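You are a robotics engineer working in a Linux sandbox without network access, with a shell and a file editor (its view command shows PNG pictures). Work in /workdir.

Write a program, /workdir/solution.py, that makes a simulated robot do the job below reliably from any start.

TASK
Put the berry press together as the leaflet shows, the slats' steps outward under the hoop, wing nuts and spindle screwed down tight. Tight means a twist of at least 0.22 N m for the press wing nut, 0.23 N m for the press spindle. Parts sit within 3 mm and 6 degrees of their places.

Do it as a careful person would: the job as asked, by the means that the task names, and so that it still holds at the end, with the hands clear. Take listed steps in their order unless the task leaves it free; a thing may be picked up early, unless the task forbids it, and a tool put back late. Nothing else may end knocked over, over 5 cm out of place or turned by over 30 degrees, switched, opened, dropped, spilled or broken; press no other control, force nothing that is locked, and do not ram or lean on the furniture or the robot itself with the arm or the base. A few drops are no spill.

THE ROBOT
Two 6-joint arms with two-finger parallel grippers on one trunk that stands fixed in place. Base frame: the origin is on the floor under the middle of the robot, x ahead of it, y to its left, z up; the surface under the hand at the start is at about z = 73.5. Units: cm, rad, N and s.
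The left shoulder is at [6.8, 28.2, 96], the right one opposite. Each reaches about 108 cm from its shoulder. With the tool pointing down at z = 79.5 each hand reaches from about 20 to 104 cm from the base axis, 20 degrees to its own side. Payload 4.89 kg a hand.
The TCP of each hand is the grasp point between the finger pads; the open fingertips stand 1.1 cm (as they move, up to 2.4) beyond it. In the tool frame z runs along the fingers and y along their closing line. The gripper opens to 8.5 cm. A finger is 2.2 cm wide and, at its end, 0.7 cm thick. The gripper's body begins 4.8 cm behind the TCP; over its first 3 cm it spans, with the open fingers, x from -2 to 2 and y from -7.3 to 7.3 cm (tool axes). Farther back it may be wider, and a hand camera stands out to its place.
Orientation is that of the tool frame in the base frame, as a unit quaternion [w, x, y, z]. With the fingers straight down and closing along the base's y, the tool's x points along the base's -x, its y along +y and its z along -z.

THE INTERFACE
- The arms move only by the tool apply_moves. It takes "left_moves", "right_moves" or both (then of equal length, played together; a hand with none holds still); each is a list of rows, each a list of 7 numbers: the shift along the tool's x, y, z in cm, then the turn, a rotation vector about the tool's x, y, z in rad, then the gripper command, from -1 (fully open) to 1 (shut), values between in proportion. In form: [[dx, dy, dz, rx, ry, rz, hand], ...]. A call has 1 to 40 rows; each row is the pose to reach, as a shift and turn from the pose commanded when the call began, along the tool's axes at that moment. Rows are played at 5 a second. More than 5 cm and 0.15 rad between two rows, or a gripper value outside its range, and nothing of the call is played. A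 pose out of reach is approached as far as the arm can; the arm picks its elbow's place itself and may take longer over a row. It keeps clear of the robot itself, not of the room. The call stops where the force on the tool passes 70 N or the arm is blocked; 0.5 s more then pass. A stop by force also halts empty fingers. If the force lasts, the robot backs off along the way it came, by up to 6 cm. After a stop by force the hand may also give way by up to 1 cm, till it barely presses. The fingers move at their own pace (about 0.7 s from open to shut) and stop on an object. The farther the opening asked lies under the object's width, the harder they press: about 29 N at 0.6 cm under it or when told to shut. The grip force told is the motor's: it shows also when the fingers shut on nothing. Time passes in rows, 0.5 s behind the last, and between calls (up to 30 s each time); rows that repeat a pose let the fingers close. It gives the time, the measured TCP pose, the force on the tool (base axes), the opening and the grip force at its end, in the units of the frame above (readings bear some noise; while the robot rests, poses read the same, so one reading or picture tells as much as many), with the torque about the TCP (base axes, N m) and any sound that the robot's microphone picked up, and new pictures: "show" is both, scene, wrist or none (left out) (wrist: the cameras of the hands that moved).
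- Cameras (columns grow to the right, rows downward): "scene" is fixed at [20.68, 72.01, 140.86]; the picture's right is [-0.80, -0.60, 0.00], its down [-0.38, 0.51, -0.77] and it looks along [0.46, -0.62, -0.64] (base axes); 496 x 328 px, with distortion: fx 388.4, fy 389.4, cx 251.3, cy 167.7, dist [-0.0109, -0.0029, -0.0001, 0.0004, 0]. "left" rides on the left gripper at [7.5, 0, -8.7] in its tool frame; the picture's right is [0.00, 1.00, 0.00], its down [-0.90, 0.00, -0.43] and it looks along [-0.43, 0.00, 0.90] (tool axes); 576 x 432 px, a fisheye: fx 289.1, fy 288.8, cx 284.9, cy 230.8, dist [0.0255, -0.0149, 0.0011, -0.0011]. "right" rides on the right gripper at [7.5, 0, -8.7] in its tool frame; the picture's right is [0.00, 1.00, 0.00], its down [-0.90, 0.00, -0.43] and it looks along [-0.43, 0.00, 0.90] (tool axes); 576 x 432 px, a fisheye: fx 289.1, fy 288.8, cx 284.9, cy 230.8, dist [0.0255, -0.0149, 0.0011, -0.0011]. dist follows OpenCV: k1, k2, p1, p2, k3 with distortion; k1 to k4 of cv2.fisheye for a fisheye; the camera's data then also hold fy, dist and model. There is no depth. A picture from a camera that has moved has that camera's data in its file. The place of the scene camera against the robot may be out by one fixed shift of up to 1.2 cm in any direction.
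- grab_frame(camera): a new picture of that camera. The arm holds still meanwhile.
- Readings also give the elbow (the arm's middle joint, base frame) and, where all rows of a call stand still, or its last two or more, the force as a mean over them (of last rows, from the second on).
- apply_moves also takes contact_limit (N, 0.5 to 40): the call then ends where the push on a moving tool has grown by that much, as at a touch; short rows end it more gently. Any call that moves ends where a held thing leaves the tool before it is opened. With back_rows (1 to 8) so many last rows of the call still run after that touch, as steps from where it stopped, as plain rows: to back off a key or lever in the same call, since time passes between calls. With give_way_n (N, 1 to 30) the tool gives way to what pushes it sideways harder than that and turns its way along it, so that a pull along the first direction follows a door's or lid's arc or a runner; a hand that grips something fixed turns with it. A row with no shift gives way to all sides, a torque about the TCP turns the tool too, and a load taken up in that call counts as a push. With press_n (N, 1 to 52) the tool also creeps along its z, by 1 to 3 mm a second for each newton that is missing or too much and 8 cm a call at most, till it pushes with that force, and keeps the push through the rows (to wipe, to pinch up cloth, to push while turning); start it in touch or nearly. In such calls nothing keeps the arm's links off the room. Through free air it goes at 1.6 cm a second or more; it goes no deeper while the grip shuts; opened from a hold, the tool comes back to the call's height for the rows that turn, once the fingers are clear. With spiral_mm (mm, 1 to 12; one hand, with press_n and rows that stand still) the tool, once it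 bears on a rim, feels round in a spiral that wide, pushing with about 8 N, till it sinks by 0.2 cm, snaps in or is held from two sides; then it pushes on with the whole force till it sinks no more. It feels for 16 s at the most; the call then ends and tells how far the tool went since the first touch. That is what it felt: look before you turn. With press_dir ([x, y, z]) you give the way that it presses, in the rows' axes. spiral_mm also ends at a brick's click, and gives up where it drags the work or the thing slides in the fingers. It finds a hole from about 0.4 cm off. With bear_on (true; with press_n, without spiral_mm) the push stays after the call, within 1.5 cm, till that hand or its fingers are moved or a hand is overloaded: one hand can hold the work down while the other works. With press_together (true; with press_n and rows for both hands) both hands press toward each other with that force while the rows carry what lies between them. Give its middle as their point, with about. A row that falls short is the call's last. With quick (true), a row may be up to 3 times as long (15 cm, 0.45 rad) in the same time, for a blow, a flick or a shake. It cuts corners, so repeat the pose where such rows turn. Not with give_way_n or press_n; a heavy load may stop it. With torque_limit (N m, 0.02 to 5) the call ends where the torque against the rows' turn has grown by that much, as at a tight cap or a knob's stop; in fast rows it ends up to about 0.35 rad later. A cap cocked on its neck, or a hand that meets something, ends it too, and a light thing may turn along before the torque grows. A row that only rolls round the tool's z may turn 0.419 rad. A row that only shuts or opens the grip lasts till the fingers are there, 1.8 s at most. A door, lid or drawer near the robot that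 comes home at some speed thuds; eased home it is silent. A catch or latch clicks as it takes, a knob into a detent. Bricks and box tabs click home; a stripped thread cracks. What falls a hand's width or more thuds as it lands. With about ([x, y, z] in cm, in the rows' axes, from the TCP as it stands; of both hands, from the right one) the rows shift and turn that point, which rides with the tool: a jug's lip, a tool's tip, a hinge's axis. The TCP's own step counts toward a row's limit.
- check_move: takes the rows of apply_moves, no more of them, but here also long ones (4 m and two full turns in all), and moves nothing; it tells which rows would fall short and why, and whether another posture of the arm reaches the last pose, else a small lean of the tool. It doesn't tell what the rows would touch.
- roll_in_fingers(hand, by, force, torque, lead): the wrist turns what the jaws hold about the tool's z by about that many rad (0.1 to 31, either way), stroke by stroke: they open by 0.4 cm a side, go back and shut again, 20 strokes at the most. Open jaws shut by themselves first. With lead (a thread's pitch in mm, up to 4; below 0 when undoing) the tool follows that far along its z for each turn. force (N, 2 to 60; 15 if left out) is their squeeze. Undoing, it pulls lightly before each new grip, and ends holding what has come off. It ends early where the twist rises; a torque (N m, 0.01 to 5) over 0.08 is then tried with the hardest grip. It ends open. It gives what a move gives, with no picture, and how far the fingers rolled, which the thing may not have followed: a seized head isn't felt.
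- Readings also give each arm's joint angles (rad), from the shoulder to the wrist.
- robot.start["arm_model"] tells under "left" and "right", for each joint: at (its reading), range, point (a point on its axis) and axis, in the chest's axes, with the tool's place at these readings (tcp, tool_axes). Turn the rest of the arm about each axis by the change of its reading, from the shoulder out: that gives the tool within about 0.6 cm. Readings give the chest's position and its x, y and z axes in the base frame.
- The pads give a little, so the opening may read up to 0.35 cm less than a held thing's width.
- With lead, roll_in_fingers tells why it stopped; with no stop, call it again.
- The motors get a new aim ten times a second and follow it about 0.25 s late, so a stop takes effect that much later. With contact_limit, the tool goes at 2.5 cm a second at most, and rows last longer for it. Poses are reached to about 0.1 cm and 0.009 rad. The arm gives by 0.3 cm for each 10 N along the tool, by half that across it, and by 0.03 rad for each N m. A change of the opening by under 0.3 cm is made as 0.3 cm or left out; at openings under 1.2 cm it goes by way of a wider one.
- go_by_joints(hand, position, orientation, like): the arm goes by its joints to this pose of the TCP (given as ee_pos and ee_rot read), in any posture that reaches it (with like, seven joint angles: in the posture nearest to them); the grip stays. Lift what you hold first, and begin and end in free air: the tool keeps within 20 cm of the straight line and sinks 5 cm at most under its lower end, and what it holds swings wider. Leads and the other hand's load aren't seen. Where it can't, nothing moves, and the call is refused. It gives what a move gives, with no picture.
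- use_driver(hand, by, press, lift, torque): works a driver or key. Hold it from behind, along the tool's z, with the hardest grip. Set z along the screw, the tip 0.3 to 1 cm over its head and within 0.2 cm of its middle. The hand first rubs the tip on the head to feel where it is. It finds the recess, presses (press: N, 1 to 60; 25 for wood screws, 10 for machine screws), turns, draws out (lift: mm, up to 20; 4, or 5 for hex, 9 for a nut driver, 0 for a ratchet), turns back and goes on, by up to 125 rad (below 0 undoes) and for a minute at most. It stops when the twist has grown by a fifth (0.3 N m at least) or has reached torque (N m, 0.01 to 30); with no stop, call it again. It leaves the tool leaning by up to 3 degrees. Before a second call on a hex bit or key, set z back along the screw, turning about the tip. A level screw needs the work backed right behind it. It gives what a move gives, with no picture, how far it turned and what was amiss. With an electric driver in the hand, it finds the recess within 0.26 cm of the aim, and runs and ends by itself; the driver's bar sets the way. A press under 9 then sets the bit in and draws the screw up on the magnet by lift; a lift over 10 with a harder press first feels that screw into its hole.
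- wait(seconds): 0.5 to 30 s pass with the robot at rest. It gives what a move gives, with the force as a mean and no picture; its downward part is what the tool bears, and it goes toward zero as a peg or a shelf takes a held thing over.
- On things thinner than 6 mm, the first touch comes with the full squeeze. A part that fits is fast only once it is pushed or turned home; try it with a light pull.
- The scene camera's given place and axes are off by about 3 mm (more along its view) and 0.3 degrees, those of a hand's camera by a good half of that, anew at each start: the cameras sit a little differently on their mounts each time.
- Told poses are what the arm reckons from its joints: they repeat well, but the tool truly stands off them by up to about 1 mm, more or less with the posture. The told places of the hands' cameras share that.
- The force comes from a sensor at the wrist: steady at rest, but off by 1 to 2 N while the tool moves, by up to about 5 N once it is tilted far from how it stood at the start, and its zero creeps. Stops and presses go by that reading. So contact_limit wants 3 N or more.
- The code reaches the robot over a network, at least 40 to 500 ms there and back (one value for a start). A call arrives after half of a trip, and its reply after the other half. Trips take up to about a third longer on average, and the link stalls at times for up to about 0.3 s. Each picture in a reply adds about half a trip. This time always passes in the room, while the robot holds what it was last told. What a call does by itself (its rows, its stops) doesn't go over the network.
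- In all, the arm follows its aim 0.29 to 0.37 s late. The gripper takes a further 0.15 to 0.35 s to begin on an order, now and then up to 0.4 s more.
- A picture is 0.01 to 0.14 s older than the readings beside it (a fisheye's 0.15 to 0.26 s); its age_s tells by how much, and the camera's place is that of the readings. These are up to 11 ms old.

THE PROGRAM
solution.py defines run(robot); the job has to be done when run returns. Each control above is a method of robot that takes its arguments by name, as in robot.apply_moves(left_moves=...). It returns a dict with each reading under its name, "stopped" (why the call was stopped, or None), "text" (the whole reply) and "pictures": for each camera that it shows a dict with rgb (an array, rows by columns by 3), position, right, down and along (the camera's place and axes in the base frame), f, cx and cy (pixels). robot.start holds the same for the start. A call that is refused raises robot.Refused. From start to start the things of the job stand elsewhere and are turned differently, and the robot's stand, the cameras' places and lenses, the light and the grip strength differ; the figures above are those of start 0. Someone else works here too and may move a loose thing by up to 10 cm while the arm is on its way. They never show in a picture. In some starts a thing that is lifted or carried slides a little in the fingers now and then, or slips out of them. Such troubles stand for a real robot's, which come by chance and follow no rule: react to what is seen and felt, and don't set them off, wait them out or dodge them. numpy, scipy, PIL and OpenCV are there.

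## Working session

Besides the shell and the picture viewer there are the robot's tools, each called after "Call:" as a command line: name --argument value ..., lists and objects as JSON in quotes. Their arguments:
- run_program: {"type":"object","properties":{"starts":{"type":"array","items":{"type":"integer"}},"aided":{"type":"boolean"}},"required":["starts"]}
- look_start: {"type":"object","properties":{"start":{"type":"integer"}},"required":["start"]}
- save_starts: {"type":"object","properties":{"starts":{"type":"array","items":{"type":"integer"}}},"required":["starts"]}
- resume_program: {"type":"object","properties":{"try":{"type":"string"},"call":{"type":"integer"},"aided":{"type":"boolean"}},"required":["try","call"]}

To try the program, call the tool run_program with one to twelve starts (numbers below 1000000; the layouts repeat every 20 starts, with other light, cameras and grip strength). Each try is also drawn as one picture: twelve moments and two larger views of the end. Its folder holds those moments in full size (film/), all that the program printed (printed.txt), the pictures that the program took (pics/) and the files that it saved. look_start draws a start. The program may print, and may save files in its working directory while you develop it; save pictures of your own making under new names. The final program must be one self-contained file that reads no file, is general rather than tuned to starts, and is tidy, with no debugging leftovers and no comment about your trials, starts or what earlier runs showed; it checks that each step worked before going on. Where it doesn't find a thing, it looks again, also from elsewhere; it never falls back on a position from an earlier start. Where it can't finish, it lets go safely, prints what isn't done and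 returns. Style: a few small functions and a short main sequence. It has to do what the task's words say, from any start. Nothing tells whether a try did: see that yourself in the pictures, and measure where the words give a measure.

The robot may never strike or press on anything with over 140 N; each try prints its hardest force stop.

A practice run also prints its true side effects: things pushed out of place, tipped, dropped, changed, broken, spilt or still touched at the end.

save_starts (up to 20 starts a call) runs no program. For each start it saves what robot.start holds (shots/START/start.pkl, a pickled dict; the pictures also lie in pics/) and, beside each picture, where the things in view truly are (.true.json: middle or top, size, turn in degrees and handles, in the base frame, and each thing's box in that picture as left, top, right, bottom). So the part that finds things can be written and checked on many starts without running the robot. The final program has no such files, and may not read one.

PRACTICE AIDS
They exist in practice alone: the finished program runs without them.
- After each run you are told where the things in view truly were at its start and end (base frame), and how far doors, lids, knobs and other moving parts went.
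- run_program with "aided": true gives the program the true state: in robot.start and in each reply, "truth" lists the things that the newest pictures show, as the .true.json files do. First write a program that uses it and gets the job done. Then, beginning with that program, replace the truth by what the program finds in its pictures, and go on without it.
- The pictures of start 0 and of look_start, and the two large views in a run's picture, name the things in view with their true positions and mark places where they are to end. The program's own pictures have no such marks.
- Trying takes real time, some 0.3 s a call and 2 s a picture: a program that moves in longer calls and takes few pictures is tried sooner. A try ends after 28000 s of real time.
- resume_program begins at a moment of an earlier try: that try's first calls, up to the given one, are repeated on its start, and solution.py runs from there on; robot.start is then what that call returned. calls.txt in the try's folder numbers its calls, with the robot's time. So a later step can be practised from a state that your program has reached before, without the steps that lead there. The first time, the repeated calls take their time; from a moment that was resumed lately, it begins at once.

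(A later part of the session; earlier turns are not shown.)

```bash
cd /workdir && wc -l src/*.py && cat src/b_parts.py && cat src/h_place.py
```

```text
  177 src/a_geom.py
  147 src/b_parts.py
  144 src/c_vision.py
  133 src/d_find.py
   60 src/debug.py
  117 src/e_arm.py
  201 src/f_bench.py
  121 src/g_pick.py
  169 src/h_place.py
  153 src/i_job.py
   30 src/lib0.py
 1452 total
# ---------------------------------------------------------------- the kit

def red(rgb):
    return np.clip(((rgb[..., 0] - rgb[..., 1]) - 1.6 * (rgb[..., 1] - rgb[..., 2])) / (rgb[..., 0] + 15) * 6, 0, 1)


def yellow(rgb):
    return np.clip((rgb[..., 1] - rgb[..., 2]) / (rgb[..., 1] + 15) * 6 + np.maximum(rgb[..., 0] - 200, 0) / 40, 0, 1)


def black(rgb):
    return np.clip((95 - rgb.max(-1)) / 45, 0, 1)


def grips(point, width, headings, pitches=(0,), cost=0.0):
    """Ways to hold a part: the tool's pose in the part's frame, the part's width there, a cost.
    The point lies 0.9 cm behind the fingertips; the tool's x and the camera lie toward the heading."""
    return [(pose(point, Z * heading) @ pose(turn=Y * pitch) @ pose(turn=X * PI) @ pose(Z * (0.9 - tip_reach(width))),
             width, cost + 4 * abs(pitch)) for heading in headings for pitch in pitches]


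def collar_grips(heading, pitch):
    """Grips on the spindle's collar, slanting over its handle, with the camera on either side."""
    [(tool, width, cost)] = grips([0, 0, 5.03], 2.5, [heading], [pitch])
    return [(tool @ pose([0.35, 0, -0.2]) @ turn, width, cost) for turn in around(2)]


def both_ways(*angles):
    return [sign * angle for angle in angles for sign in (1, -1)]


def around(count):
    return [pose(turn=Z * k * 2 * PI / count) for k in range(count)]


def lying(turn, middle, height):
    """A part's pose when it is turned over, with this point of its axis at this height over the mat."""
    return pose(Z * height, turn) @ pose(-Z * middle)


class Part:
    """A kind of part. Its frame has its origin at its foot, with z up when it is in its place.

    spots are points on it with their colours; turns tells in how many turns about z it looks alike;
    holds are the grips for fitting it, spare_holds those that only serve to stand it up or shift it;
    rests are its poses as it is laid out, falls its other ones on a level top; lead is its thread's pitch.
    """

    def __init__(self, name, prisms, spots, turns, holds=(), spare_holds=(), rests=(np.eye(4),), falls=(), lead=0):
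        self.name, self.shape, self.spots, self.turns = name, Shape(*prisms), spots, turns
        self.holds, self.spare_holds, self.rests, self.falls, self.lead = holds, spare_holds, rests, falls, lead

    def alike(self, frame):
        return [frame @ turn for turn in around(self.turns)]

    def either_end(self, frame):
        """The pose and, for a lying slat or pillar, that with its ends swapped."""
        swaps = self in (SLAT, PILLAR) and lean_of(frame) > 1
        return [frame, frame @ pose(2 * self.shape.heart, X * PI)] if swaps else [frame]


def base_prisms():
    floor = Prism(ring(5.78, 8), 2.7, 4.05)
    floor.planes = Prism(ring(5.78, 8), 2.5, 3.88).planes
    slots = [Prism(rect(4.05, 5.23, -1.455, 1.455), 3.9, frame=turn) for turn in around(8)]
    rods = [Prism(ring(0.37, 16), 2.5, 16.15, turn @ pose(Y * 8.8)) for turn in around(2)]
    return [Prism(rect(-7.76, 7.76, -11.42, 11.42), 0, 2.5, gap=0.6), floor, *slots, *rods,
            Prism(rect(-10, -6.8, -1.1, 1.1), 2.5, 3.2, gap=0.6)]


UPRIGHT = pose(turn=X * PI / 2)
SIDE = np.tan(PI / 8)
ALONG, ACROSS = (0, PI), (PI / 2, -PI / 2)

BASE = Part("base", base_prisms(), [([x, y, 4], red) for x in (-2.5, 0, 2.5) for y in (-2.5, 0, 2.5)], 2)
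SLAT = Part(
    "slat",
    [Prism(rect(-0.55, 0.55, 0, 6.97), -1.4, 1.4, UPRIGHT, 0.15),
     Prism([[-0.55, 6.9], [0.25, 6.9], [0.25, 7.9], [-0.07, 8.5], [-0.55, 8.5]], -1.4, 1.4, UPRIGHT, 0.15)],
    [([-0.3, y, z], yellow) for y in (-1, 0, 1) for z in (8.3, 4)], 1,
    holds=grips([0, 0, 6.6], 1.1, ACROSS, (0, 0.3)) + grips([-0.1, 0, 6.9], 2.8, ALONG, (0, 0.3), 0.7),
    spare_holds=[hold for width, headings in ((2.8, ALONG), (1.1, ACROSS))
                 for heights, pitches, cost in (((6.3,), (0.7, 0.95), 0), ((7.6, 4.6), (0.7, 0.95), 1),
                                                ((4.25,), (PI / 2,), 0), ((1.5, 6.5), (PI / 2,), 1))
                 for z in heights for hold in grips([0, 0, z], width, headings, both_ways(*pitches), cost)],
    falls=[lying(-Y * PI / 2, 4.25, 0.55), lying(X * PI / 2, 4.25, 1.4)])
HOOP = Part(
    "hoop",
    [Prism([[4.97, -4.97 * SIDE], [5.4, -5.4 * SIDE], [5.4, 5.4 * SIDE], [4.97, 4.97 * SIDE]], 0, 1.35, turn)
     for turn in around(8)] + [Prism(rect(5.2, 7.98, -0.6, 0.6), 0.08, 1.3, turn) for turn in around(2)],
    [(put(turn, [5.18, 0, 1.2]), black) for turn in around(8)] + [([x, 0, 1.2], black) for x in (-7, 7)], 2,
    holds=grips([6.9, 0, 1.05], 1.2, (PI,)) + grips([6.9, 0, 1.05], 1.2, (0,), cost=3),
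    rests=[pose(Z * 0.55)], falls=[np.eye(4)])
PLUNGER = Part(
    "plunger", [Prism(ring(3.8, 48), 0, 1.05), Prism(ring(1.05), 1, 6.15)], [([0, 0, 6], red), ([0, 0, 3], red)], 12,
    holds=grips([0, 0, 5.0], 2.1, (0,), (0, 0.3)), spare_holds=grips([0, 0, 5.0], 2.1, (0,), both_ways(1.05, 1.3)),
    falls=[lying(Y * 2.065, 3, 2.42)])
PILLAR = Part(
    "pillar", [Prism(ring(1.07), 0, 10), Prism(ring(0.42, 16), 10)],
    [(put(turn, [0.6, 0, z]), red) for turn, z in zip(around(8), (1, 4, 7, 2, 5, 8, 3, 6))], 12,
    holds=grips([0, 0, 8.2], 2.15, (0,), (0, 0.3, *both_ways(0.8))),
    spare_holds=grips([0, 0, 7], 2.15, (0,), both_ways(1.0)) + grips([0, 0, 5], 2.15, (0,), (PI / 2,)),
    falls=[lying(Y * PI / 2, 5, 1.07)])
BEAM = Part(
    "beam",
    [Prism(rect(-11, 11, -1.7, 1.7), 0, 1.97, gap=0.5), Prism(ring(1.47), 1.9, 2.8), Prism(ring(0.745), 2.8),
     *[Prism(ring(0.465, 16), 1.97, frame=turn @ pose(X * 8.8)) for turn in around(2)]],
    [([x, 0, 2], yellow) for x in (-6, -3, 3, 6)] + [([x, 0, 2], black) for x in (-8.8, 0, 8.8)], 2,
    holds=grips([0, 0, 1.1], 3.4, (0,)) + grips([0, 0, 1.4], 3.4, (0,), (0.35,)),
    rests=[pose(Z * 0.7)], falls=[np.eye(4)])
NUT = Part(
    "wing nut",
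    [Prism(ring(0.88), 0, 1.08), Prism(ring(0.39, 16), 1.08),
     *[Prism([[0.8, 0.35], [1.85, 0.8], [2.08, 1.4], [1.88, 2.1], [1.3, 2.1], [0.75, 1.05]], -0.23, 0.23,
             turn @ UPRIGHT, 0.15) for turn in around(2)]],
    [([0, 0, 1], black)] + [([x, y, 1], yellow) for x, y in ((0, 0.65), (0, -0.65), (1.4, 0), (-1.4, 0))], 2,
    holds=grips([0, 0, 1.25], 1.8, (0,)), spare_holds=grips([0, 0, 1.4], 4.15, (PI / 2,), (0, *both_ways(1.35, 2.14))),
    falls=[lying(X * PI / 2, 1, 0.88), lying(X * 2.14, 1, 0.78)], lead=0.125)
SPINDLE = Part(
    "spindle",
    [Prism(ring(0.5), 0, 2.8), Prism(ring(0.67), 2.78, 4.85), Prism(ring(1.25), 4.76, 5.3),
     Prism(ring(0.8), 5.2, 8.2), Prism(ring(0.53), -3.42, 3.42, pose(Z * 7.4, Y * PI / 2))],
    [([x, 0, 7.4], red) for x in (-2.8, -1.5, 0, 1.5, 2.8)] + [([0, 0, z], red) for z in (5, 6)], 2,
    holds=grips([0, 0, 7.3], 1.6, (0,)),
    spare_holds=[hold for heading in ACROSS for roll in (0, 0.25, -0.25) for pitch in (0.9, 1.15, 1.4)
                 for hold in collar_grips(heading + roll, pitch)]
    + [hold for z, width, cost in ((3.2, 1.34, 0), (1.5, 1, 2))
       for hold in grips([0, 0, z], width, np.add(PI / 2, (0, 0.25, -0.25)), both_ways(PI / 2), cost)],
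    rests=[lying(X * (PI / 2 + rise), 7.4, z) for rise, z in ((-0.05, 0.7), (0.17, 0.6), (0.45, 0.1))],
    falls=[lying(X * (PI / 2 + 0.145), 7.4, 0.92), lying(X * (PI / 2 - 0.16), 7.4, 1.6), np.eye(4)], lead=0.6)
CUP = Part("spindle's cup", [Prism(ring(1.02, 4), 0, 2.5), Prism(ring(0.61, 4), 2.5, gap=0.15)],
           [([0, 0, 2.5], black)], 4)

# What the slats and the pillars stand in at first.
STANDS = {SLAT: Shape(Prism(rect(-1, 1, -1.85, 1.85), 0, 1.2)), PILLAR: Shape(Prism(ring(0.35, 8), 0, 2.5))}

# The leaflet's steps: the part, its place on the base, and how far it is let down into that.
STEPS = [*[(SLAT, around(8)[k] @ pose([4.64, 0, 2.7]), 1.4) for k in (6, 2, 7, 0, 1, 5, 3, 4)],
         (HOOP, pose(Z * 9.67), 1.55),
         (PLUNGER, pose(Z * 4.05), 7.2),
         *[(PILLAR, pose([0, y, 2.5]), 13.7) for y in (8.8, -8.8)],
         (BEAM, pose(Z * 12.5, Z * PI / 2), 3.7),
         *[(NUT, pose([0, y, 14.5]), 1.7) for y in (8.8, -8.8)],
         (SPINDLE, pose(Z * 10.54), 4.76)]
HOOP_STEP = 8


# ---------------------------------------------------------------- placing

def is_started(bench, arm, place, depth):
    """Whether the held part is a hoop that is over the slats already, or a screw part that is on its thread."""
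    miss = offset(bench.base @ place, arm.tool @ arm.load.frame)
    reach = 1.2 if arm.load.part is HOOP else 0.4 if arm.load.part.lead else 0
    return norm(miss[:2]) < reach and -1.5 < miss[2] < depth - 0.3


def line_up(bench, arm, place, least=0.2):
    """Brings the held part to a pose on the base, by sight; gives the tool's pose there."""
    bench.travel(arm, bench.raised(bench.base @ place @ inv(arm.load.frame), arm.load))
    for is_high in (True, False):
        view = arm.look()
        if is_high:
            measure_load(bench, arm, view, least)
        if not bench.refresh_base([view], arm) and not is_high:
            raise Trouble("the base is not where it was")
        DBG('  miss', offset(arm.tool @ arm.load.frame, bench.base @ place), 'lag', offset(arm.aim, arm.tool))
        goal = bench.base @ place @ inv(arm.load.frame)
        if is_high:
            arm.move(at_height(goal, max(arm.aim[2, 3], goal[2, 3] + 0.8)), goal, pace=3, settle=1)
    return goal


def lower(arm, seat, height, force):
    """Lets the load down to a height over its seat, slowly at the end; gives the height it got to."""
    goal = moved(seat, Z * height)
    near = moved(goal, Z * min(1.2, offset(goal, arm.aim)[2]))
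    arm.play(arm.line(arm.aim, near, 0.45) + arm.line(near, goal, 0.13), contact_limit=force)
    DBG('  lowered', offset(seat @ arm.load.frame, arm.tool @ arm.load.frame), arm.force, arm.moment)
    return offset(seat, arm.tool)[2]


def enter(bench, arm, place, depth):
    """Starts the held part into its place; where it lands on the rim, it tries close beside, then lines
    up anew and tries farther out. Gives the tool's pose with the part seated."""
    rings = ((0.3, 6), (0.55, 10)) if arm.load.part is SPINDLE else ((0.09, 4), (0.16, 8), (0.25, 8))
    for attempt, (radius, count) in enumerate(rings):
        hover = line_up(bench, arm, moved(place, Z * (depth + 0.8)), SURE if attempt else 0.2)
        for sidestep in [np.zeros(3)] + [put(turn, Y * radius) for turn in around(count)]:
            seat = moved(hover, (bench.base @ place)[:3, :3] @ sidestep - Z * (depth + 0.8))
            arm.move(moved(seat, Z * (depth + 0.5)))
            if lower(arm, seat, depth - 0.6, 4) < depth - 0.42:
                return seat
    raise Trouble(f"the {arm.load.part.name} does not go into its place")


def wiggle(arm, seat, radius):
    """Stirs and twists the held part a little, under a light push."""
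    start = at_height(seat, arm.aim[2, 3]) @ arm.load.frame
    waves = radius * np.sin(np.outer(np.linspace(0, 2 * PI, 40), [2, 3, 5]))
    arm.play([moved(start, [x, y, 0], Z * yaw / 9) @ inv(arm.load.frame) for x, y, yaw in waves],
             press_n=4, press_dir=[-float(share) for share in arm.aim[2, :3]])


def insert(bench, arm, place, depth):
    seat = enter(bench, arm, place, depth)
    for radius in (0, 0.12, 0.2, 0.28):
        if radius:
            wiggle(arm, seat, radius)
        if any(lower(arm, seat, -0.35, force) < (min(1.5, depth / 2) if radius else 0.25) for force in (8, 10)):
            return
    raise Trouble(f"the {arm.load.part.name} does not go all the way down")


def work_hoop_down(bench, arm, place, depth):
    """Twists the hoop to and fro, letting it sink as far as it goes without force, till it lies on the steps."""
    def tool_at(height, yaw=0.0):
        return moved(bench.base @ place, Z * height, Z * yaw) @ inv(arm.load.frame)

    height = 0.5 if is_started(bench, arm, place, depth) else depth + 0.1
    if height > depth:
        line_up(bench, arm, moved(place, Z * (depth + 1)))
    arm.move(tool_at(height), pace=0.2, settle=3)
    idle, firm = arm.force[2], 0
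    for stroke in range(36):
        arm.move(tool_at(height, 0.11 * (-1) ** stroke), pace=0.4, settle=3)
        firm = firm + 1 if arm.force[2] - idle > 2.2 else 0
        DBG('  hoop', height, arm.force[2] - idle)
        if height < -0.35 or firm >= (3 if height < 0.1 else 6):
            break
        if not firm:
            height -= 0.15 if height > 0.2 else 0.07
    if height > 1:
        raise Trouble("the hoop does not go over the slats")
    arm.move(tool_at(height + 0.08), pace=0.25, settle=1)


def let_go(arm):
    arm.load = None
    arm.grip(arm.opening + 0.15 + RELEASE_ROOM)
    arm.move(arm.aim @ pose(-Z * 4.5), pace=1.5, settle=1)


def check_place(bench, step, views, leeway=0.35):
    """Notes and tells whether the step's part shows in its place."""
    part, place, _ = STEPS[step]
    bench.fitted.pop(step, None)
    slack = [0.2, 0.2, 0.2, 0.01, 0.01, 0.3] if part.lead else [0.4, 0.4, 0.3, 0.05, 0.05, 0.05]
    frame, score = likeliest(fit(part.shape, bench.base @ place @ pose(turn=Z * yaw), views, slack, bench.press(), retries=2)
                             for yaw in np.arange(0, PI, 0.3 if part.lead else PI))
    score *= colour_share(part, frame, views, bench.press())
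    miss = put(frame, part.shape.heart) - put(bench.base @ place, part.shape.heart)
    DBG('  placed', step, part.name, miss, np.degrees(lean_of(frame)), score, colour_share(part, frame, views, bench.press()))
    shows = score > {HOOP: 0.15, PLUNGER: 0.48}.get(part, 0.33)
    if shows and norm(miss[:2]) < leeway and abs(miss[2]) < 0.45 and lean_of(frame) < 0.09:
        bench.fitted[step] = inv(bench.base) @ frame if part.lead else place
    return step in bench.fitted


# ---------------------------------------------------------------- screwing

TIGHT = 0.34


def tighten(arm, idle):
    """Turns on in small steps; tells whether the twist has reached the aim."""
    while arm.roll(arm.aim) > -2.85:
        arm.twist(0.05)
        twist = arm.moment[2] - idle
        DBG('  twist', twist, arm.roll(arm.tool), arm.opening)
        if twist > TIGHT:
            return True
    return False


def regrip(arm, part, axis, height):
    """Opens wide, takes the wrist half a turn back, and grips the part on its thread again."""
    hold, width, _ = part.holds[0]
    arm.load = None
    arm.grip(2 * norm(part.shape.points[:, :2]).max() + 1.1)
    arm.move(arm.rolled(axis + Z * (height + hold[2, 3]), -Z, arm.roll(arm.aim)))
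    arm.twist(-PI)
    arm.trim()
    idle = arm.force, arm.moment[2]
    arm.grip(0)
    if abs(arm.opening + 0.1 - width) > 0.4:
        raise Trouble(f"the fingers missed the {part.name}")
    return idle


def screw_down(bench, arm, place, depth):
    """Sets the held part on its thread and turns it, half a turn at a time, till it is tight."""
    part, axis = arm.load.part, (bench.base @ place)[:3, 3]
    if is_started(bench, arm, place, depth):
        held = arm.aim @ arm.load.frame
        seat = pose(axis, Z * yaw_of(held)) @ inv(arm.load.frame)
        DBG('  straighten', offset(held, seat @ arm.load.frame))
        arm.move(moved(seat, Z * (held[2, 3] - axis[2])), pace=0.2, settle=1)
    else:
        wound = arm.rolled(axis, -Z, 2.7) @ arm.load.frame
        seat = enter(bench, arm, pose(place[:3, 3], Z * (yaw_of(wound) - yaw_of(bench.base))), depth)
    idle_force, idle_twist, axis = arm.force, arm.moment[2], (seat @ arm.load.frame)[:3, 3]
    lower(arm, seat, 0, 4)
    arm.twist(arm.roll(arm.aim) + PI / 2, pace=0.145, axis=axis, press_n=4, torque_limit=0.15)
    height = offset(seat, arm.tool)[2]
    for _ in range(int(2 * height / part.lead) + 8):
        DBG('  stroke', height, arm.tool[2, 3] - seat[2, 3], arm.force - idle_force, arm.moment, arm.opening)
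        axis = axis + (arm.force - idle_force) * [0.007, 0.007, 0]
        idle_force, idle_twist = regrip(arm, part, axis, height)
        height = max(0.1, height - part.lead / 2)
        pace = 0.4 if height > 0.22 + part.lead / 2 else 0.145
        stop = arm.twist(arm.roll(arm.aim) + PI / 2, part.lead / 2, pace, torque_limit=0.12)
        if stop and tighten(arm, idle_twist):
            return
    raise Trouble(f"the {part.name} does not get tight")
```

```bash
cd /workdir && cat src/i_job.py && cat build.py
```

```text
# ---------------------------------------------------------------- the job

def stopovers(bench, part, attitudes, but=None):
    """Free places on the mat before the base where the part can be put down, turned like one of the attitudes."""
    frames = []
    for attitude in attitudes:
        rest = moved(attitude, -put(attitude, part.shape.heart))
        rest = moved(rest, -Z * put(rest, part.shape.points)[:, 2].min())
        frames += [pose([-15, y, 0]) @ turn @ rest for y in (-8, 0, 8) for turn in around(8)]
    return [bench.mat @ frame for frame in frames if put(frame, part.shape.points)[:, 0].min() > -21
            and gap_to(bench.bodies(but), put(bench.mat @ frame, part.shape.points[::5])) > 1]


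def standing_places(bench, part, but=None):
    """Where the part can be stood up: the spindle loosely in the beam, the others on the mat.
    The squat ones also right themselves from a lean."""
    if part is SPINDLE:
        return [bench.base @ pose(Z * 12.5) @ turn for turn in around(16)]
    leans = {NUT: both_ways(X * 0.5), PLUNGER: both_ways(Y * 0.5)}.get(part, [])
    return stopovers(bench, part, [np.eye(4)] + [pose(turn=lean) for lean in leans], but)


def lying_places(bench, part, frame, but=None):
    """Where the part can be laid in the open: a wing nut or the spindle on its side, the others turned as they are."""
    return stopovers(bench, part, part.alike(part.falls[0]) if part.lead else [frame], but)


def set_down(bench, arm, lying_cost=30):
    """Puts the held part down, standing unless that is so much more awkward than lying."""
    load, part, bodies = arm.load, arm.load.part, bench.bodies()
    cost, target = best_target(bench, arm, load, arm.opening, standing_places(bench, part), bodies)
    if cost > lying_cost:
        other, flat = best_target(bench, arm, load, arm.opening, lying_places(bench, part, arm.tool @ load.frame), bodies)
        cost, target = cheapest([(cost, target), (other + lying_cost, flat)])
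    DBG('set down', part.name, cost, target)
    if cost == np.inf:
        raise Trouble(f"there is no room to put the {part.name} down")
    seat = target @ inv(load.frame)
    if target[2, 3] > bench.base[2, 3] + 10:
        seat = enter(bench, arm, inv(bench.base) @ target, 2.8)
    else:
        bench.travel(arm, moved(seat, Z * 2))
    any(lower(arm, seat, -1, force) < 0.3 for force in (3, 4))
    frame = arm.tool @ load.frame
    bench.loose.append(Thing(part, frame if lean_of(frame) > 0.7 else pose(target[:3, 3], Z * yaw_of(frame))))
    let_go(arm)


def plan_fetch(bench, part, place):
    """Plans to take a part straight to its place, else to stand it up first, else to shift it into the open.
    Gives the plan, and whether it leads to the place."""
    things = [thing for thing in bench.loose if thing.part is part]
    if not things:
        raise Trouble(f"no {part.name} was found")
    direct = plan_carry(bench, things, part.holds, [bench.base @ place @ turn for turn in around(4 if part.lead else part.turns)])
    plan, holds = direct, [*part.holds, *part.spare_holds]
    for thing in things:
        if plan[0] > 10:
            plan = cheapest([plan, plan_carry(bench, [thing], holds, standing_places(bench, part, thing), 8)])
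        if plan[0] > 25:
            plan = cheapest([plan, plan_carry(bench, [thing], holds, lying_places(bench, part, thing.frame, thing), 20)])
    DBG('PLAN', part.name, plan[0], plan is direct, plan[1] and plan[1].side, *plan[4:])
    if plan[0] > 70:
        raise Trouble(f"no hand gets at the {part.name}")
    return plan[1:], plan is direct


def fetch(bench, part, place, depth):
    """Gets a part into a hand that can fit it; gives that arm."""
    for _ in range(6):
        (arm, thing, frame, hold, width), is_direct = plan_fetch(bench, part, place)
        if sight(bench, arm, thing, frame, hold, width):
            grasp(bench, arm, thing, hold, width)
            if not (is_direct and is_started(bench, arm, place, depth)):
                lift(bench, arm)
            if is_direct:
                return arm
            set_down(bench, arm)
    raise Trouble(f"no hand gets a good hold of the {part.name}")


def do_step(bench, step):
    part, place, depth = STEPS[step]
    arm = fetch(bench, part, place, depth)
    bench.begun.add(step)
    if part.lead:
        screw_down(bench, arm, place, depth)
    else:
        target = best_target(bench, arm, arm.load, arm.opening, part.alike(bench.base @ place), bench.bodies())[1]
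        if is_started(bench, arm, place, depth):
            target = min(part.alike(target), key=lambda frame: norm(offset(frame, arm.tool @ arm.load.frame)))
        (work_hoop_down if part is HOOP else insert)(bench, arm, inv(bench.base) @ target, depth)
    let_go(arm)
    bench.fitted[step], views = place, [arm.look()]
    bench.refresh_base(views, arm)
    leeway = 0.22 if part is HOOP else 0.35
    if not (check_place(bench, step, views, leeway) or check_place(bench, step, bench.changes(bench.view_press()), leeway)):
        bench.begun.remove(step)
        raise Trouble(f"the {part.name} does not sit in its place")


def free_hands(bench):
    for arm in bench.arms:
        if arm.load:
            set_down(bench, arm, -20 if arm.load.part is SPINDLE else 30)
        elif arm.width == 0:
            let_go(arm)


def get_bearings(bench):
    bench.find_base()
    for arm in bench.arms:
        bench.calibrate(arm)
    bench.mat = bench.base
    bench.first_areas = [bench.view_press(), *bench.view_mat()]
    bench.survey(bench.first_areas)
    bench.stands = [(STANDS[thing.part], thing.frame) for thing in bench.loose if thing.part in STANDS]


def take_stock(bench):
    """After a trouble: sees anew what sits on the press, and where the other parts lie."""
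    free_hands(bench)
    press = bench.view_press()
    views, suspects = bench.changes(press), [STEPS[bench.open_steps()[0]][0]]
    if suspects == [HOOP] and likeliest(bench.perched(HOOP, views))[1] < 0.15:
        suspects.append(SLAT)
    for step in sorted(bench.begun):
        if STEPS[step][0] in [HOOP, *suspects] and not STEPS[step][0].lead:
            check_place(bench, step, views, 0.3 if step == HOOP_STEP else 0.35)
    if bench.open_steps():
        bench.survey([press, *bench.view_mat()])


def run(robot):
    bench, tally = Bench(robot), []
    while bench.open_steps() and len(tally) < 20 and tally.count(len(bench.fitted)) < 6 and bench.vain_searches < 4:
        try:
            take_stock(bench) if bench.first_areas else get_bearings(bench)
            for step in bench.open_steps():
                do_step(bench, step)
            check_place(bench, HOOP_STEP, bench.changes(bench.view_press()), 0.3)
        except (Trouble, robot.Refused) as trouble:
            print(f"Trouble: {trouble}")
            DBG('TROUBLE', trouble)
        tally.append(len(bench.fitted))
    try:
        free_hands(bench)
        for arm in bench.arms:
            bench.park(arm)
    except (Trouble, robot.Refused) as trouble:
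        print(f"Trouble: {trouble}")
    missing = [STEPS[step][0].name for step in bench.open_steps()]
    print(f"Not fitted: {', '.join(missing)}." if missing else "The press is put together.")
import sys,glob
mode=sys.argv[1]
s=''.join(open(f).read() for f in sorted(glob.glob('/workdir/src/[a-z]_*.py')))
if mode=='final':
    s=''.join(l for l in s.splitlines(True) if not l.strip().startswith('DBG(')).rstrip()+'\n'
else:
    s+=open('/workdir/src/debug.py').read()
    for f in sys.argv[2:]: s+=open(f).read()
compile(s,'solution.py','exec')
open('/workdir/solution.py','w').write(s); print(len(s.splitlines()),'lines')
```

```bash
cd /workdir && cat src/f_bench.py src/g_pick.py
```

```text
# ---------------------------------------------------------------- the bench

SURE = 0.4
WRIST = Shape(Prism(ring(4, 12), -26, -8, gap=1), Prism(rect(5.5, 11, -2.5, 2.5), -12.5, -7.8, gap=0.7),
              Prism(rect(-6, -3, -2.5, 2.5), -12.7, -7.6, gap=0.7))
FINGERTIPS = np.c_[rect(-1.1, 1.1, -5, 5), np.full(4, 2.45)]
MAT_MIDDLE, MAT_HALF = np.array([[-4.5, 0], [16.5, 44]])
LEAFLET_ZONE = Shape(Prism([[12, -1], [40, -1], [40, 30], [24, 30]], -28, 24, UPRIGHT, 3))


class Thing:
    """A part with its pose (on the bench, or in the tool frame while it is held) and its close views."""

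    def __init__(self, part, frame):
        self.part, self.frame, self.views = part, frame, []


class Bench:
    """Both arms and all that is known: the base's pose (mat is its first one), the pose on the base of
    each step's part once it is fitted, the loose things, their stands, and where a pick has failed."""

    def __init__(self, robot):
        self.arms = [Arm(robot, "left"), Arm(robot, "right")]
        self.base, self.mat, self.fitted, self.vain_searches = None, None, {}, 0
        self.loose, self.stands, self.first_areas, self.begun = [], [], [], set()
        self.false_finds, self.failed_grips = [], []

    def open_steps(self):
        return [step for step in range(len(STEPS)) if step not in self.fitted]

    def press(self):
        return [(BASE.shape, self.base)] + [(STEPS[step][0].shape, self.base @ place)
                                            for step, place in self.fitted.items()]

    def bodies(self, but=None):
        return self.press() + [(thing.part.shape, thing.frame) for thing in self.loose if thing is not but]

    def floor_under(self, points):
        """The height of the mat, or of the table beside it, under each point."""
        return self.mat[2, 3] - 0.9 * np.any(abs(put(inv(self.mat), points)[:, :2] - MAT_MIDDLE) > MAT_HALF + 0.3, 1)

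    def raised(self, tool, load=None):
        """The pose, lifted if need be till the hand and its load pass over everything."""
        ceiling = max(put(frame, shape.points)[:, 2].max() for shape, frame in self.press()) + 1.2
        points = [FINGERTIPS, WRIST.points] + ([put(load.frame, load.part.shape.points)] if load else [])
        return moved(tool, Z * max(0, ceiling - put(tool, np.vstack(points))[:, 2].min()))

    def clearance(self, tool, opening, bodies):
        """The least gap between the hand and the bodies, here and on the way down to here."""
        gaps, near = [9.0], bodies + self.stands + [(LEAFLET_ZONE, self.mat)]
        near = [body for body in near if body[0].distance(body[1], put(tool, [[0, 0, -6]]))[0] < 16]
        for shape in (hand_shape(opening), WRIST) if near else ():
            others = np.vstack([put(frame, other.points[::2]) for other, frame in near])
            gaps.append(gap_to(near, put(tool, shape.points[::3])))
            gaps += [shape.distance(moved(tool, Z * rise), others).min() for rise in (0, 3, 6)]
        return min(gaps)

    def pose_cost(self, arm, tool, opening, load, bodies):
        """How awkward it is to bring the hand down to this pose; infinite where it can't be done."""
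        cost = max(arm.strain(tool), arm.strain(self.raised(tool, load)))
        wrist = put(tool, -Z * 24.2) - 10 * arm.posture(tool[:3, 3], tool[:3, 2])[0]
        if cost == np.inf or min(wrist[2] - 8, put(tool, WRIST.points)[:, 2].min()) < self.base[2, 3] + 1:
            return np.inf
        gap = self.clearance(tool, opening, bodies)
        return cost + 3 * lean_of(tool @ DOWN) ** 2 + 4 * max(0, 0.8 - gap) + 100 * max(0, 0.1 - gap)

    def travel(self, arm, goal):
        """Takes the hand up, across and down to the goal, with the other arm out of the way."""
        for other in self.arms:
            if other is not arm:
                self.park(other)
        self.cross(arm, goal)

    def park(self, arm):
        rest = pose(arm.shoulder * [1, 1.4, 1] + [35, 0, 10]) @ DOWN
        if norm(offset(arm.aim, rest)) > 1:
            self.cross(arm, rest)

    def cross(self, arm, goal):
        up, over = self.raised(arm.aim, arm.load), self.raised(goal, arm.load)
        level = [self.raised(tool, arm.load) for tool in arm.line(up, over, 4)]
        stop = arm.play(arm.line(arm.aim, up) + [up] + level + [over] + arm.line(over, goal, 3) + [goal])
        if stop:
            raise Trouble(f"the {arm.side} arm {stop}")
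        arm.trim()

    def look_from(self, arm, point, roll=0.0):
        """A view with the open hand over the point, or as near to it as the arm reaches."""
        while arm.posture(point, -Z)[1] > 78:
            point = point + unit((arm.shoulder - point) * [1, 1, 0])
        arm.width = OPEN
        self.travel(arm, arm.rolled(point, -Z, roll))
        return arm.look()

    def nearer_arm(self, point):
        return min(self.arms, key=lambda arm: norm(point - arm.shoulder))

    def find_base(self):
        """Finds the base from where the hands are, else from other places high over the table."""
        middle = np.array([66, 0, 74.4])
        for shift in (None, 0, -12, 12):
            for arm in self.arms if shift is not None else ():
                arm.move(at_height(arm.aim, 110), pose([58 + shift, 0.45 * arm.shoulder[1], 110]) @ DOWN, settle=1)
            found = detect(BASE, BASE.rests, ([arm.look() for arm in self.arms], middle, (28, 32)))
            DBG('find base', [round(float(s), 2) for _, s in found])
            if found and found[0][1] > 0.42:
                self.base = pose(found[0][0][:3, 3], Z * wrap(yaw_of(found[0][0]), PI))
                return
        raise Trouble("the base was not found")

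    def calibrate(self, arm):
        """Measures the camera's mount, and the base with it, from views at four turns of the wrist."""
        for height in (22, 25, 28):
            views = [self.look_from(arm, put(self.base, Z * height), roll) for roll in (-2.3, -0.75, 0.75, 2.3)]
            arm.mount[:] = 0
            frame, score = fit_mount(views, locate(BASE, self.base, views, retries=2)[0])
            DBG('calibrated', arm.side, arm.mount, frame, score)
            if score > 0.5:
                self.base = pose(frame[:3, 3], Z * yaw_of(frame))
                return
        raise Trouble(f"the {arm.side} camera could not be calibrated")

    def view_press(self):
        """Looks down on the press from three sides, and measures the base there; gives that area."""
        arm = self.nearer_arm(self.mat[:3, 3])
        views = [self.look_from(arm, put(self.mat, Z * 25), roll) for roll in (-2.1, 0, 2.1)]
        if not self.refresh_base(views, arm):
            self.find_base()
            self.refresh_base(views, arm)
        return views, self.mat[:3, 3], (20, 20)

    def view_mat(self):
        """Looks over both halves of the mat, after each vain search from other places; gives the two areas."""
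        shift = put(pose(turn=Z * 2.4 * self.vain_searches), X * 3 * self.vain_searches)
        return [([self.look_from(arm, put(self.mat, shift + [x, side * y, 25]), side * roll)
                  for x, y, roll in ((-9, 20, 0), (-2, 28, 2.6), (6, 37, 0))],
                 put(self.mat, [-4.5, side * 28, 0]), (30, 38)) for arm, side in zip(self.arms, (1, -1))]

    def changes(self, area, index=0):
        """The views of the press's area (or of a half of the mat), set against those from the start."""
        return [view.since(first) for view, first in zip(area[0], self.first_areas[index][0])]

    def perched(self, part, views):
        """Fits of the part as it would stand on the way down into an open place."""
        turns = [pose(turn=Z * yaw) for yaw in np.arange(0, PI, 0.3 if part.lead else PI)]
        guesses = [[self.base @ moved(place, Z * height) @ turn for turn in turns for height in np.arange(0, depth, 0.7)]
                   for other, place, depth in (STEPS[step] for step in self.open_steps()) if other is part]
        firsts = [likeliest(fit(part.shape, guess, views, ASLANT, self.press()) for guess in group) for group in guesses]
        return [locate(part, frame, views, self.press(), retries=3) for frame, _ in firsts]

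    def strays(self, part, areas):
        """Fits of the part where it has come to lie since the start: on the press, the mat or the table."""
        found = self.perched(part, self.changes(areas[0]))
        for index, levels in enumerate(((0, 2.6, 4) + (14.5,) * (part is NUT), (0, -0.9), (0, -0.9))):
            views, (_, middle, extent) = self.changes(areas[index], index), areas[index]
            for level in levels:
                found += detect(part, [*part.rests, *part.falls], (views, middle + Z * level, extent), 1, self.bodies())
        return found

    def adopt(self, part, found, count, least):
        """Notes the best fits as loose things, minding where picks have failed; gives how many are still missing."""
        for frame, score in ranked((frame, score - 0.1 * sum(norm(put(frame, part.shape.heart) - miss) < 2
                                                             for miss in self.false_finds)) for frame, score in found):
            if count and score > least and is_apart(part, frame, self.bodies()[len(self.press()):]):
                DBG('   at', part.name, inv(self.base) @ frame, score) if least == SURE else None
                self.loose.append(Thing(part, frame))
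                count -= 1
        return count

    def survey(self, areas):
        """Finds the parts that are still to be fitted, the large ones first."""
        wanted = [STEPS[step][0] for step in self.open_steps()] + [CUP]
        self.loose = []
        for part in filter(wanted.count, (BEAM, HOOP, PLUNGER, PILLAR, SPINDLE, NUT, SLAT, CUP)):
            count, extent = wanted.count(part), np.add((16, 28), 3 * self.vain_searches)
            found = [entry for views, middle, _ in areas[1:]
                     for entry in detect(part, part.rests, (views, middle, extent), count, self.bodies())]
            DBG('survey', part.name, sorted([round(float(s), 2) for _, s in found])[::-1][:count + 2])
            count = self.adopt(part, found, count, 0.55)
            if count and part is not CUP and areas is not self.first_areas:
                found += self.strays(part, areas)
                DBG('strays', part.name, sorted([round(float(s), 2) for _, s in found])[::-1][:wanted.count(part) + 5])
            self.adopt(part, found, count, SURE)
        for thing in self.loose:
            if lean_of(thing.frame) > 0.08 and areas is not self.first_areas:
                thing.views += min(areas, key=lambda area: norm(area[1] - thing.frame[:3, 3]))[0]
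        self.vain_searches = 0 if any(thing.part is wanted[0] for thing in self.loose) else self.vain_searches + 1

    def refresh_base(self, views, arm):
        """Measures the base anew in views from close by; tells whether it shows there."""
        held = [(arm.load.part.shape, arm.tool @ arm.load.frame)] if arm.load else []
        for retries in (0, 6):
            frame, score = fit(BASE.shape, self.base, views, [0.5, 0.5, 0.001, 1e-4, 1e-4, 0.05],
                               self.bodies()[1:] + held, retries=retries)
            DBG('  base', offset(self.base, frame), score)
            if score > 0.4:
                self.base = frame
                return True
        return False


# ---------------------------------------------------------------- picking

PICK_ROOM, RELEASE_ROOM = 1.8, 0.7
STILL = [0.03, 0.03, 0.03, 0.003, 0.002, 0.003]
SLID, SLEWED = [0.5, 0.03, 0.25, 0.01, 0.15, 0.01], [0.5, 0.05, 0.25, 0.1, 0.15, 0.1]


def cheapest(options):
    return min(options, key=lambda option: option[0], default=(np.inf, None))


def hand_on(bench, part, frame, hold, width):
    """The tool's pose for a hold, lifted if need be to keep the fingertips, open and shut, off the mat."""
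    tips = put(frame @ hold, [[x, side * (opening / 2 + thickness), tip_reach(opening)] for x in both_ways(1.1)
                              for side in (1, -1) for thickness in (0, 0.7) for opening in (width, width + PICK_ROOM)])
    floor = np.maximum(bench.floor_under(tips), put(frame, part.shape.points)[:, 2].min())
    closing = (frame @ hold)[:3, 1]
    up = Z - closing[2] * closing
    return moved(frame @ hold, up / max(up[2], 0.1) * (floor + 0.15 - tips[:, 2]).max(initial=0))


def pick_cost(bench, arm, thing, frame, hold, width):
    """How awkward a hold is on the thing where it lies. One that leaves little of it between the pads is dear,
    and so is one that has failed."""
    tool = hand_on(bench, thing.part, frame, hold, width)
    x, y, z = put(inv(tool) @ frame, thing.part.shape.points).T
    bite = np.minimum(1.1 - abs(x), tip_reach(width) - z)[abs(y) > width / 2 - 0.05].max(initial=0)
    failures = sum(norm(offset(tool, failed) * np.repeat([1, 5], 3)) < 1 for failed in bench.failed_grips)
    return (bench.pose_cost(arm, tool, width + PICK_ROOM, Thing(thing.part, inv(hold)), bench.bodies(thing))
            + 100 * max(0, 0.4 - bite) + 3 * max(0, 0.8 - bite) + 12 * failures
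            - 0.01 * norm(frame[:3, 3] - bench.base[:3, 3]))


def best_target(bench, arm, load, width, targets, bodies):
    return cheapest((bench.pose_cost(arm, target @ inv(load.frame), width + RELEASE_ROOM, load, bodies)
                     + 5 * (lean_of(target) > 0.1), target) for target in targets)


def plan_carry(bench, things, holds, targets, surcharge=0):
    """The easiest way to bring one of the things to one of the target poses:
    (cost, arm, thing, the thing's pose, the hold on it, its width there)."""
    options, part = [], things[0].part
    choices = [(thing, frame) for thing in things
               for end in (part.either_end(thing.frame) if part is PILLAR else [thing.frame]) for frame in part.alike(end)]
    for hold, width, cost in sorted(holds, key=lambda entry: entry[2]):
        load, cost = Thing(part, inv(hold)), cost + surcharge
        for arm in bench.arms if cost < cheapest(options)[0] + 0.5 else ():
            at_pick, *choice = cheapest((pick_cost(bench, arm, thing, frame, hold, width), thing, frame)
                                        for thing, frame in choices)
            if cost + at_pick < cheapest(options)[0]:
                at_place = best_target(bench, arm, load, width, targets, bench.bodies(choice[0]))[0]
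                options.append((cost + at_pick + at_place, arm, *choice, hold, width))
    return cheapest(options)


def sight(bench, arm, thing, frame, hold, width):
    """Brings the hand over the thing, looking at it on the way; tells whether it lies as was thought."""
    part, views = thing.part, thing.views
    tool, heart = hand_on(bench, part, frame, hold, width), put(frame, part.shape.heart)
    if lean_of(frame) > 0.5:
        views.append(bench.look_from(arm, heart + Z * 17, np.clip(arm.roll(tool), -2.3, 2.3)))
    hover = moved(tool, Z * (put(frame, part.shape.points)[:, 2].max() + 1.5 - put(tool, FINGERTIPS)[:, 2].min()))
    arm.width = width + PICK_ROOM
    bench.travel(arm, bench.raised(moved(hover, Z * 5)))
    views.append(arm.look())
    arm.move(hover, pace=3, settle=1)
    views.append(arm.look())
    if heart[2] > bench.base[2, 3] + 8:
        bench.refresh_base(views[-2:], arm)
    thing.frame, score = locate(part, frame, views, bench.bodies(thing), retries=3)
    DBG('sight', part.name, arm.side, thing.frame, offset(frame, thing.frame), score)
    if score < SURE:
        bench.false_finds.append(heart)
        raise Trouble(f"the {part.name} is not where it was")
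    return norm(offset(frame, thing.frame)[3:]) < 0.3


def grasp(bench, arm, thing, hold, width):
    """Grips the thing under the hand."""
    part, tool = thing.part, hand_on(bench, thing.part, thing.frame, hold, width)
    arm.move(at_height(tool, arm.aim[2, 3] - 1))
    for force in (6, 8):
        if not arm.move(tool, pace=0.4, contact_limit=force) or offset(tool, arm.tool)[2] < 0.3:
            break
    short = offset(tool, arm.tool)[2]
    if short < 0.5:
        arm.grip(0)
    DBG('  gripped', offset(tool, arm.tool), arm.opening, arm.force)
    if short >= 0.5 or abs(arm.opening + 0.1 - width) > 0.4:
        bench.failed_grips.append(tool)
        raise Trouble(f"the fingers missed the {part.name}")
    bench.loose.remove(thing)
    arm.load = Thing(part, inv(moved(tool, Z * short)) @ thing.frame)


def lift(bench, arm):
    """Lifts the gripped part; if it is stuck, or is about to slip out, it is left where it was."""
    part, start, opening = arm.load.part, arm.aim, arm.opening
    is_stuck = arm.move(moved(start, Z * 3.5), pace=0.5, settle=1, contact_limit=7) and part.lead
    if is_stuck or abs(arm.opening - opening) > 0.25:
        arm.move(start, pace=0.3, contact_limit=3)
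        arm.load = None
        raise Trouble(f"the {part.name} does not come up well")
    measure_load(bench, arm, arm.look())


def measure_load(bench, arm, view, least=0.2):
    """Measures how the held part sits between the pads: as it was, slid along them, slid far, or slewed."""
    part, frame, score = arm.load.part, None, -1
    near, far = [np.zeros(3)], [0.8 * X, -0.8 * X, 0.9 * Z]
    for slack, shifts in ((STILL, near), (SLID, near), (SLID, far), (SLEWED, near + far)):
        other, better = likeliest(fit(part.shape, view.tool @ pose(shift) @ arm.load.frame, [view], slack, bench.bodies(),
                                      view.tool @ pose(Z * 1.5), retries=3) for shift in shifts)
        if better > score + 0.06:
            frame, score = other, better
    DBG('  held', part.name, offset(arm.load.frame, inv(view.tool) @ frame), score, arm.opening)
    if score < least:
        raise Trouble(f"the {part.name} does not sit in the fingers as it should")
    arm.load.frame = inv(view.tool) @ frame
```

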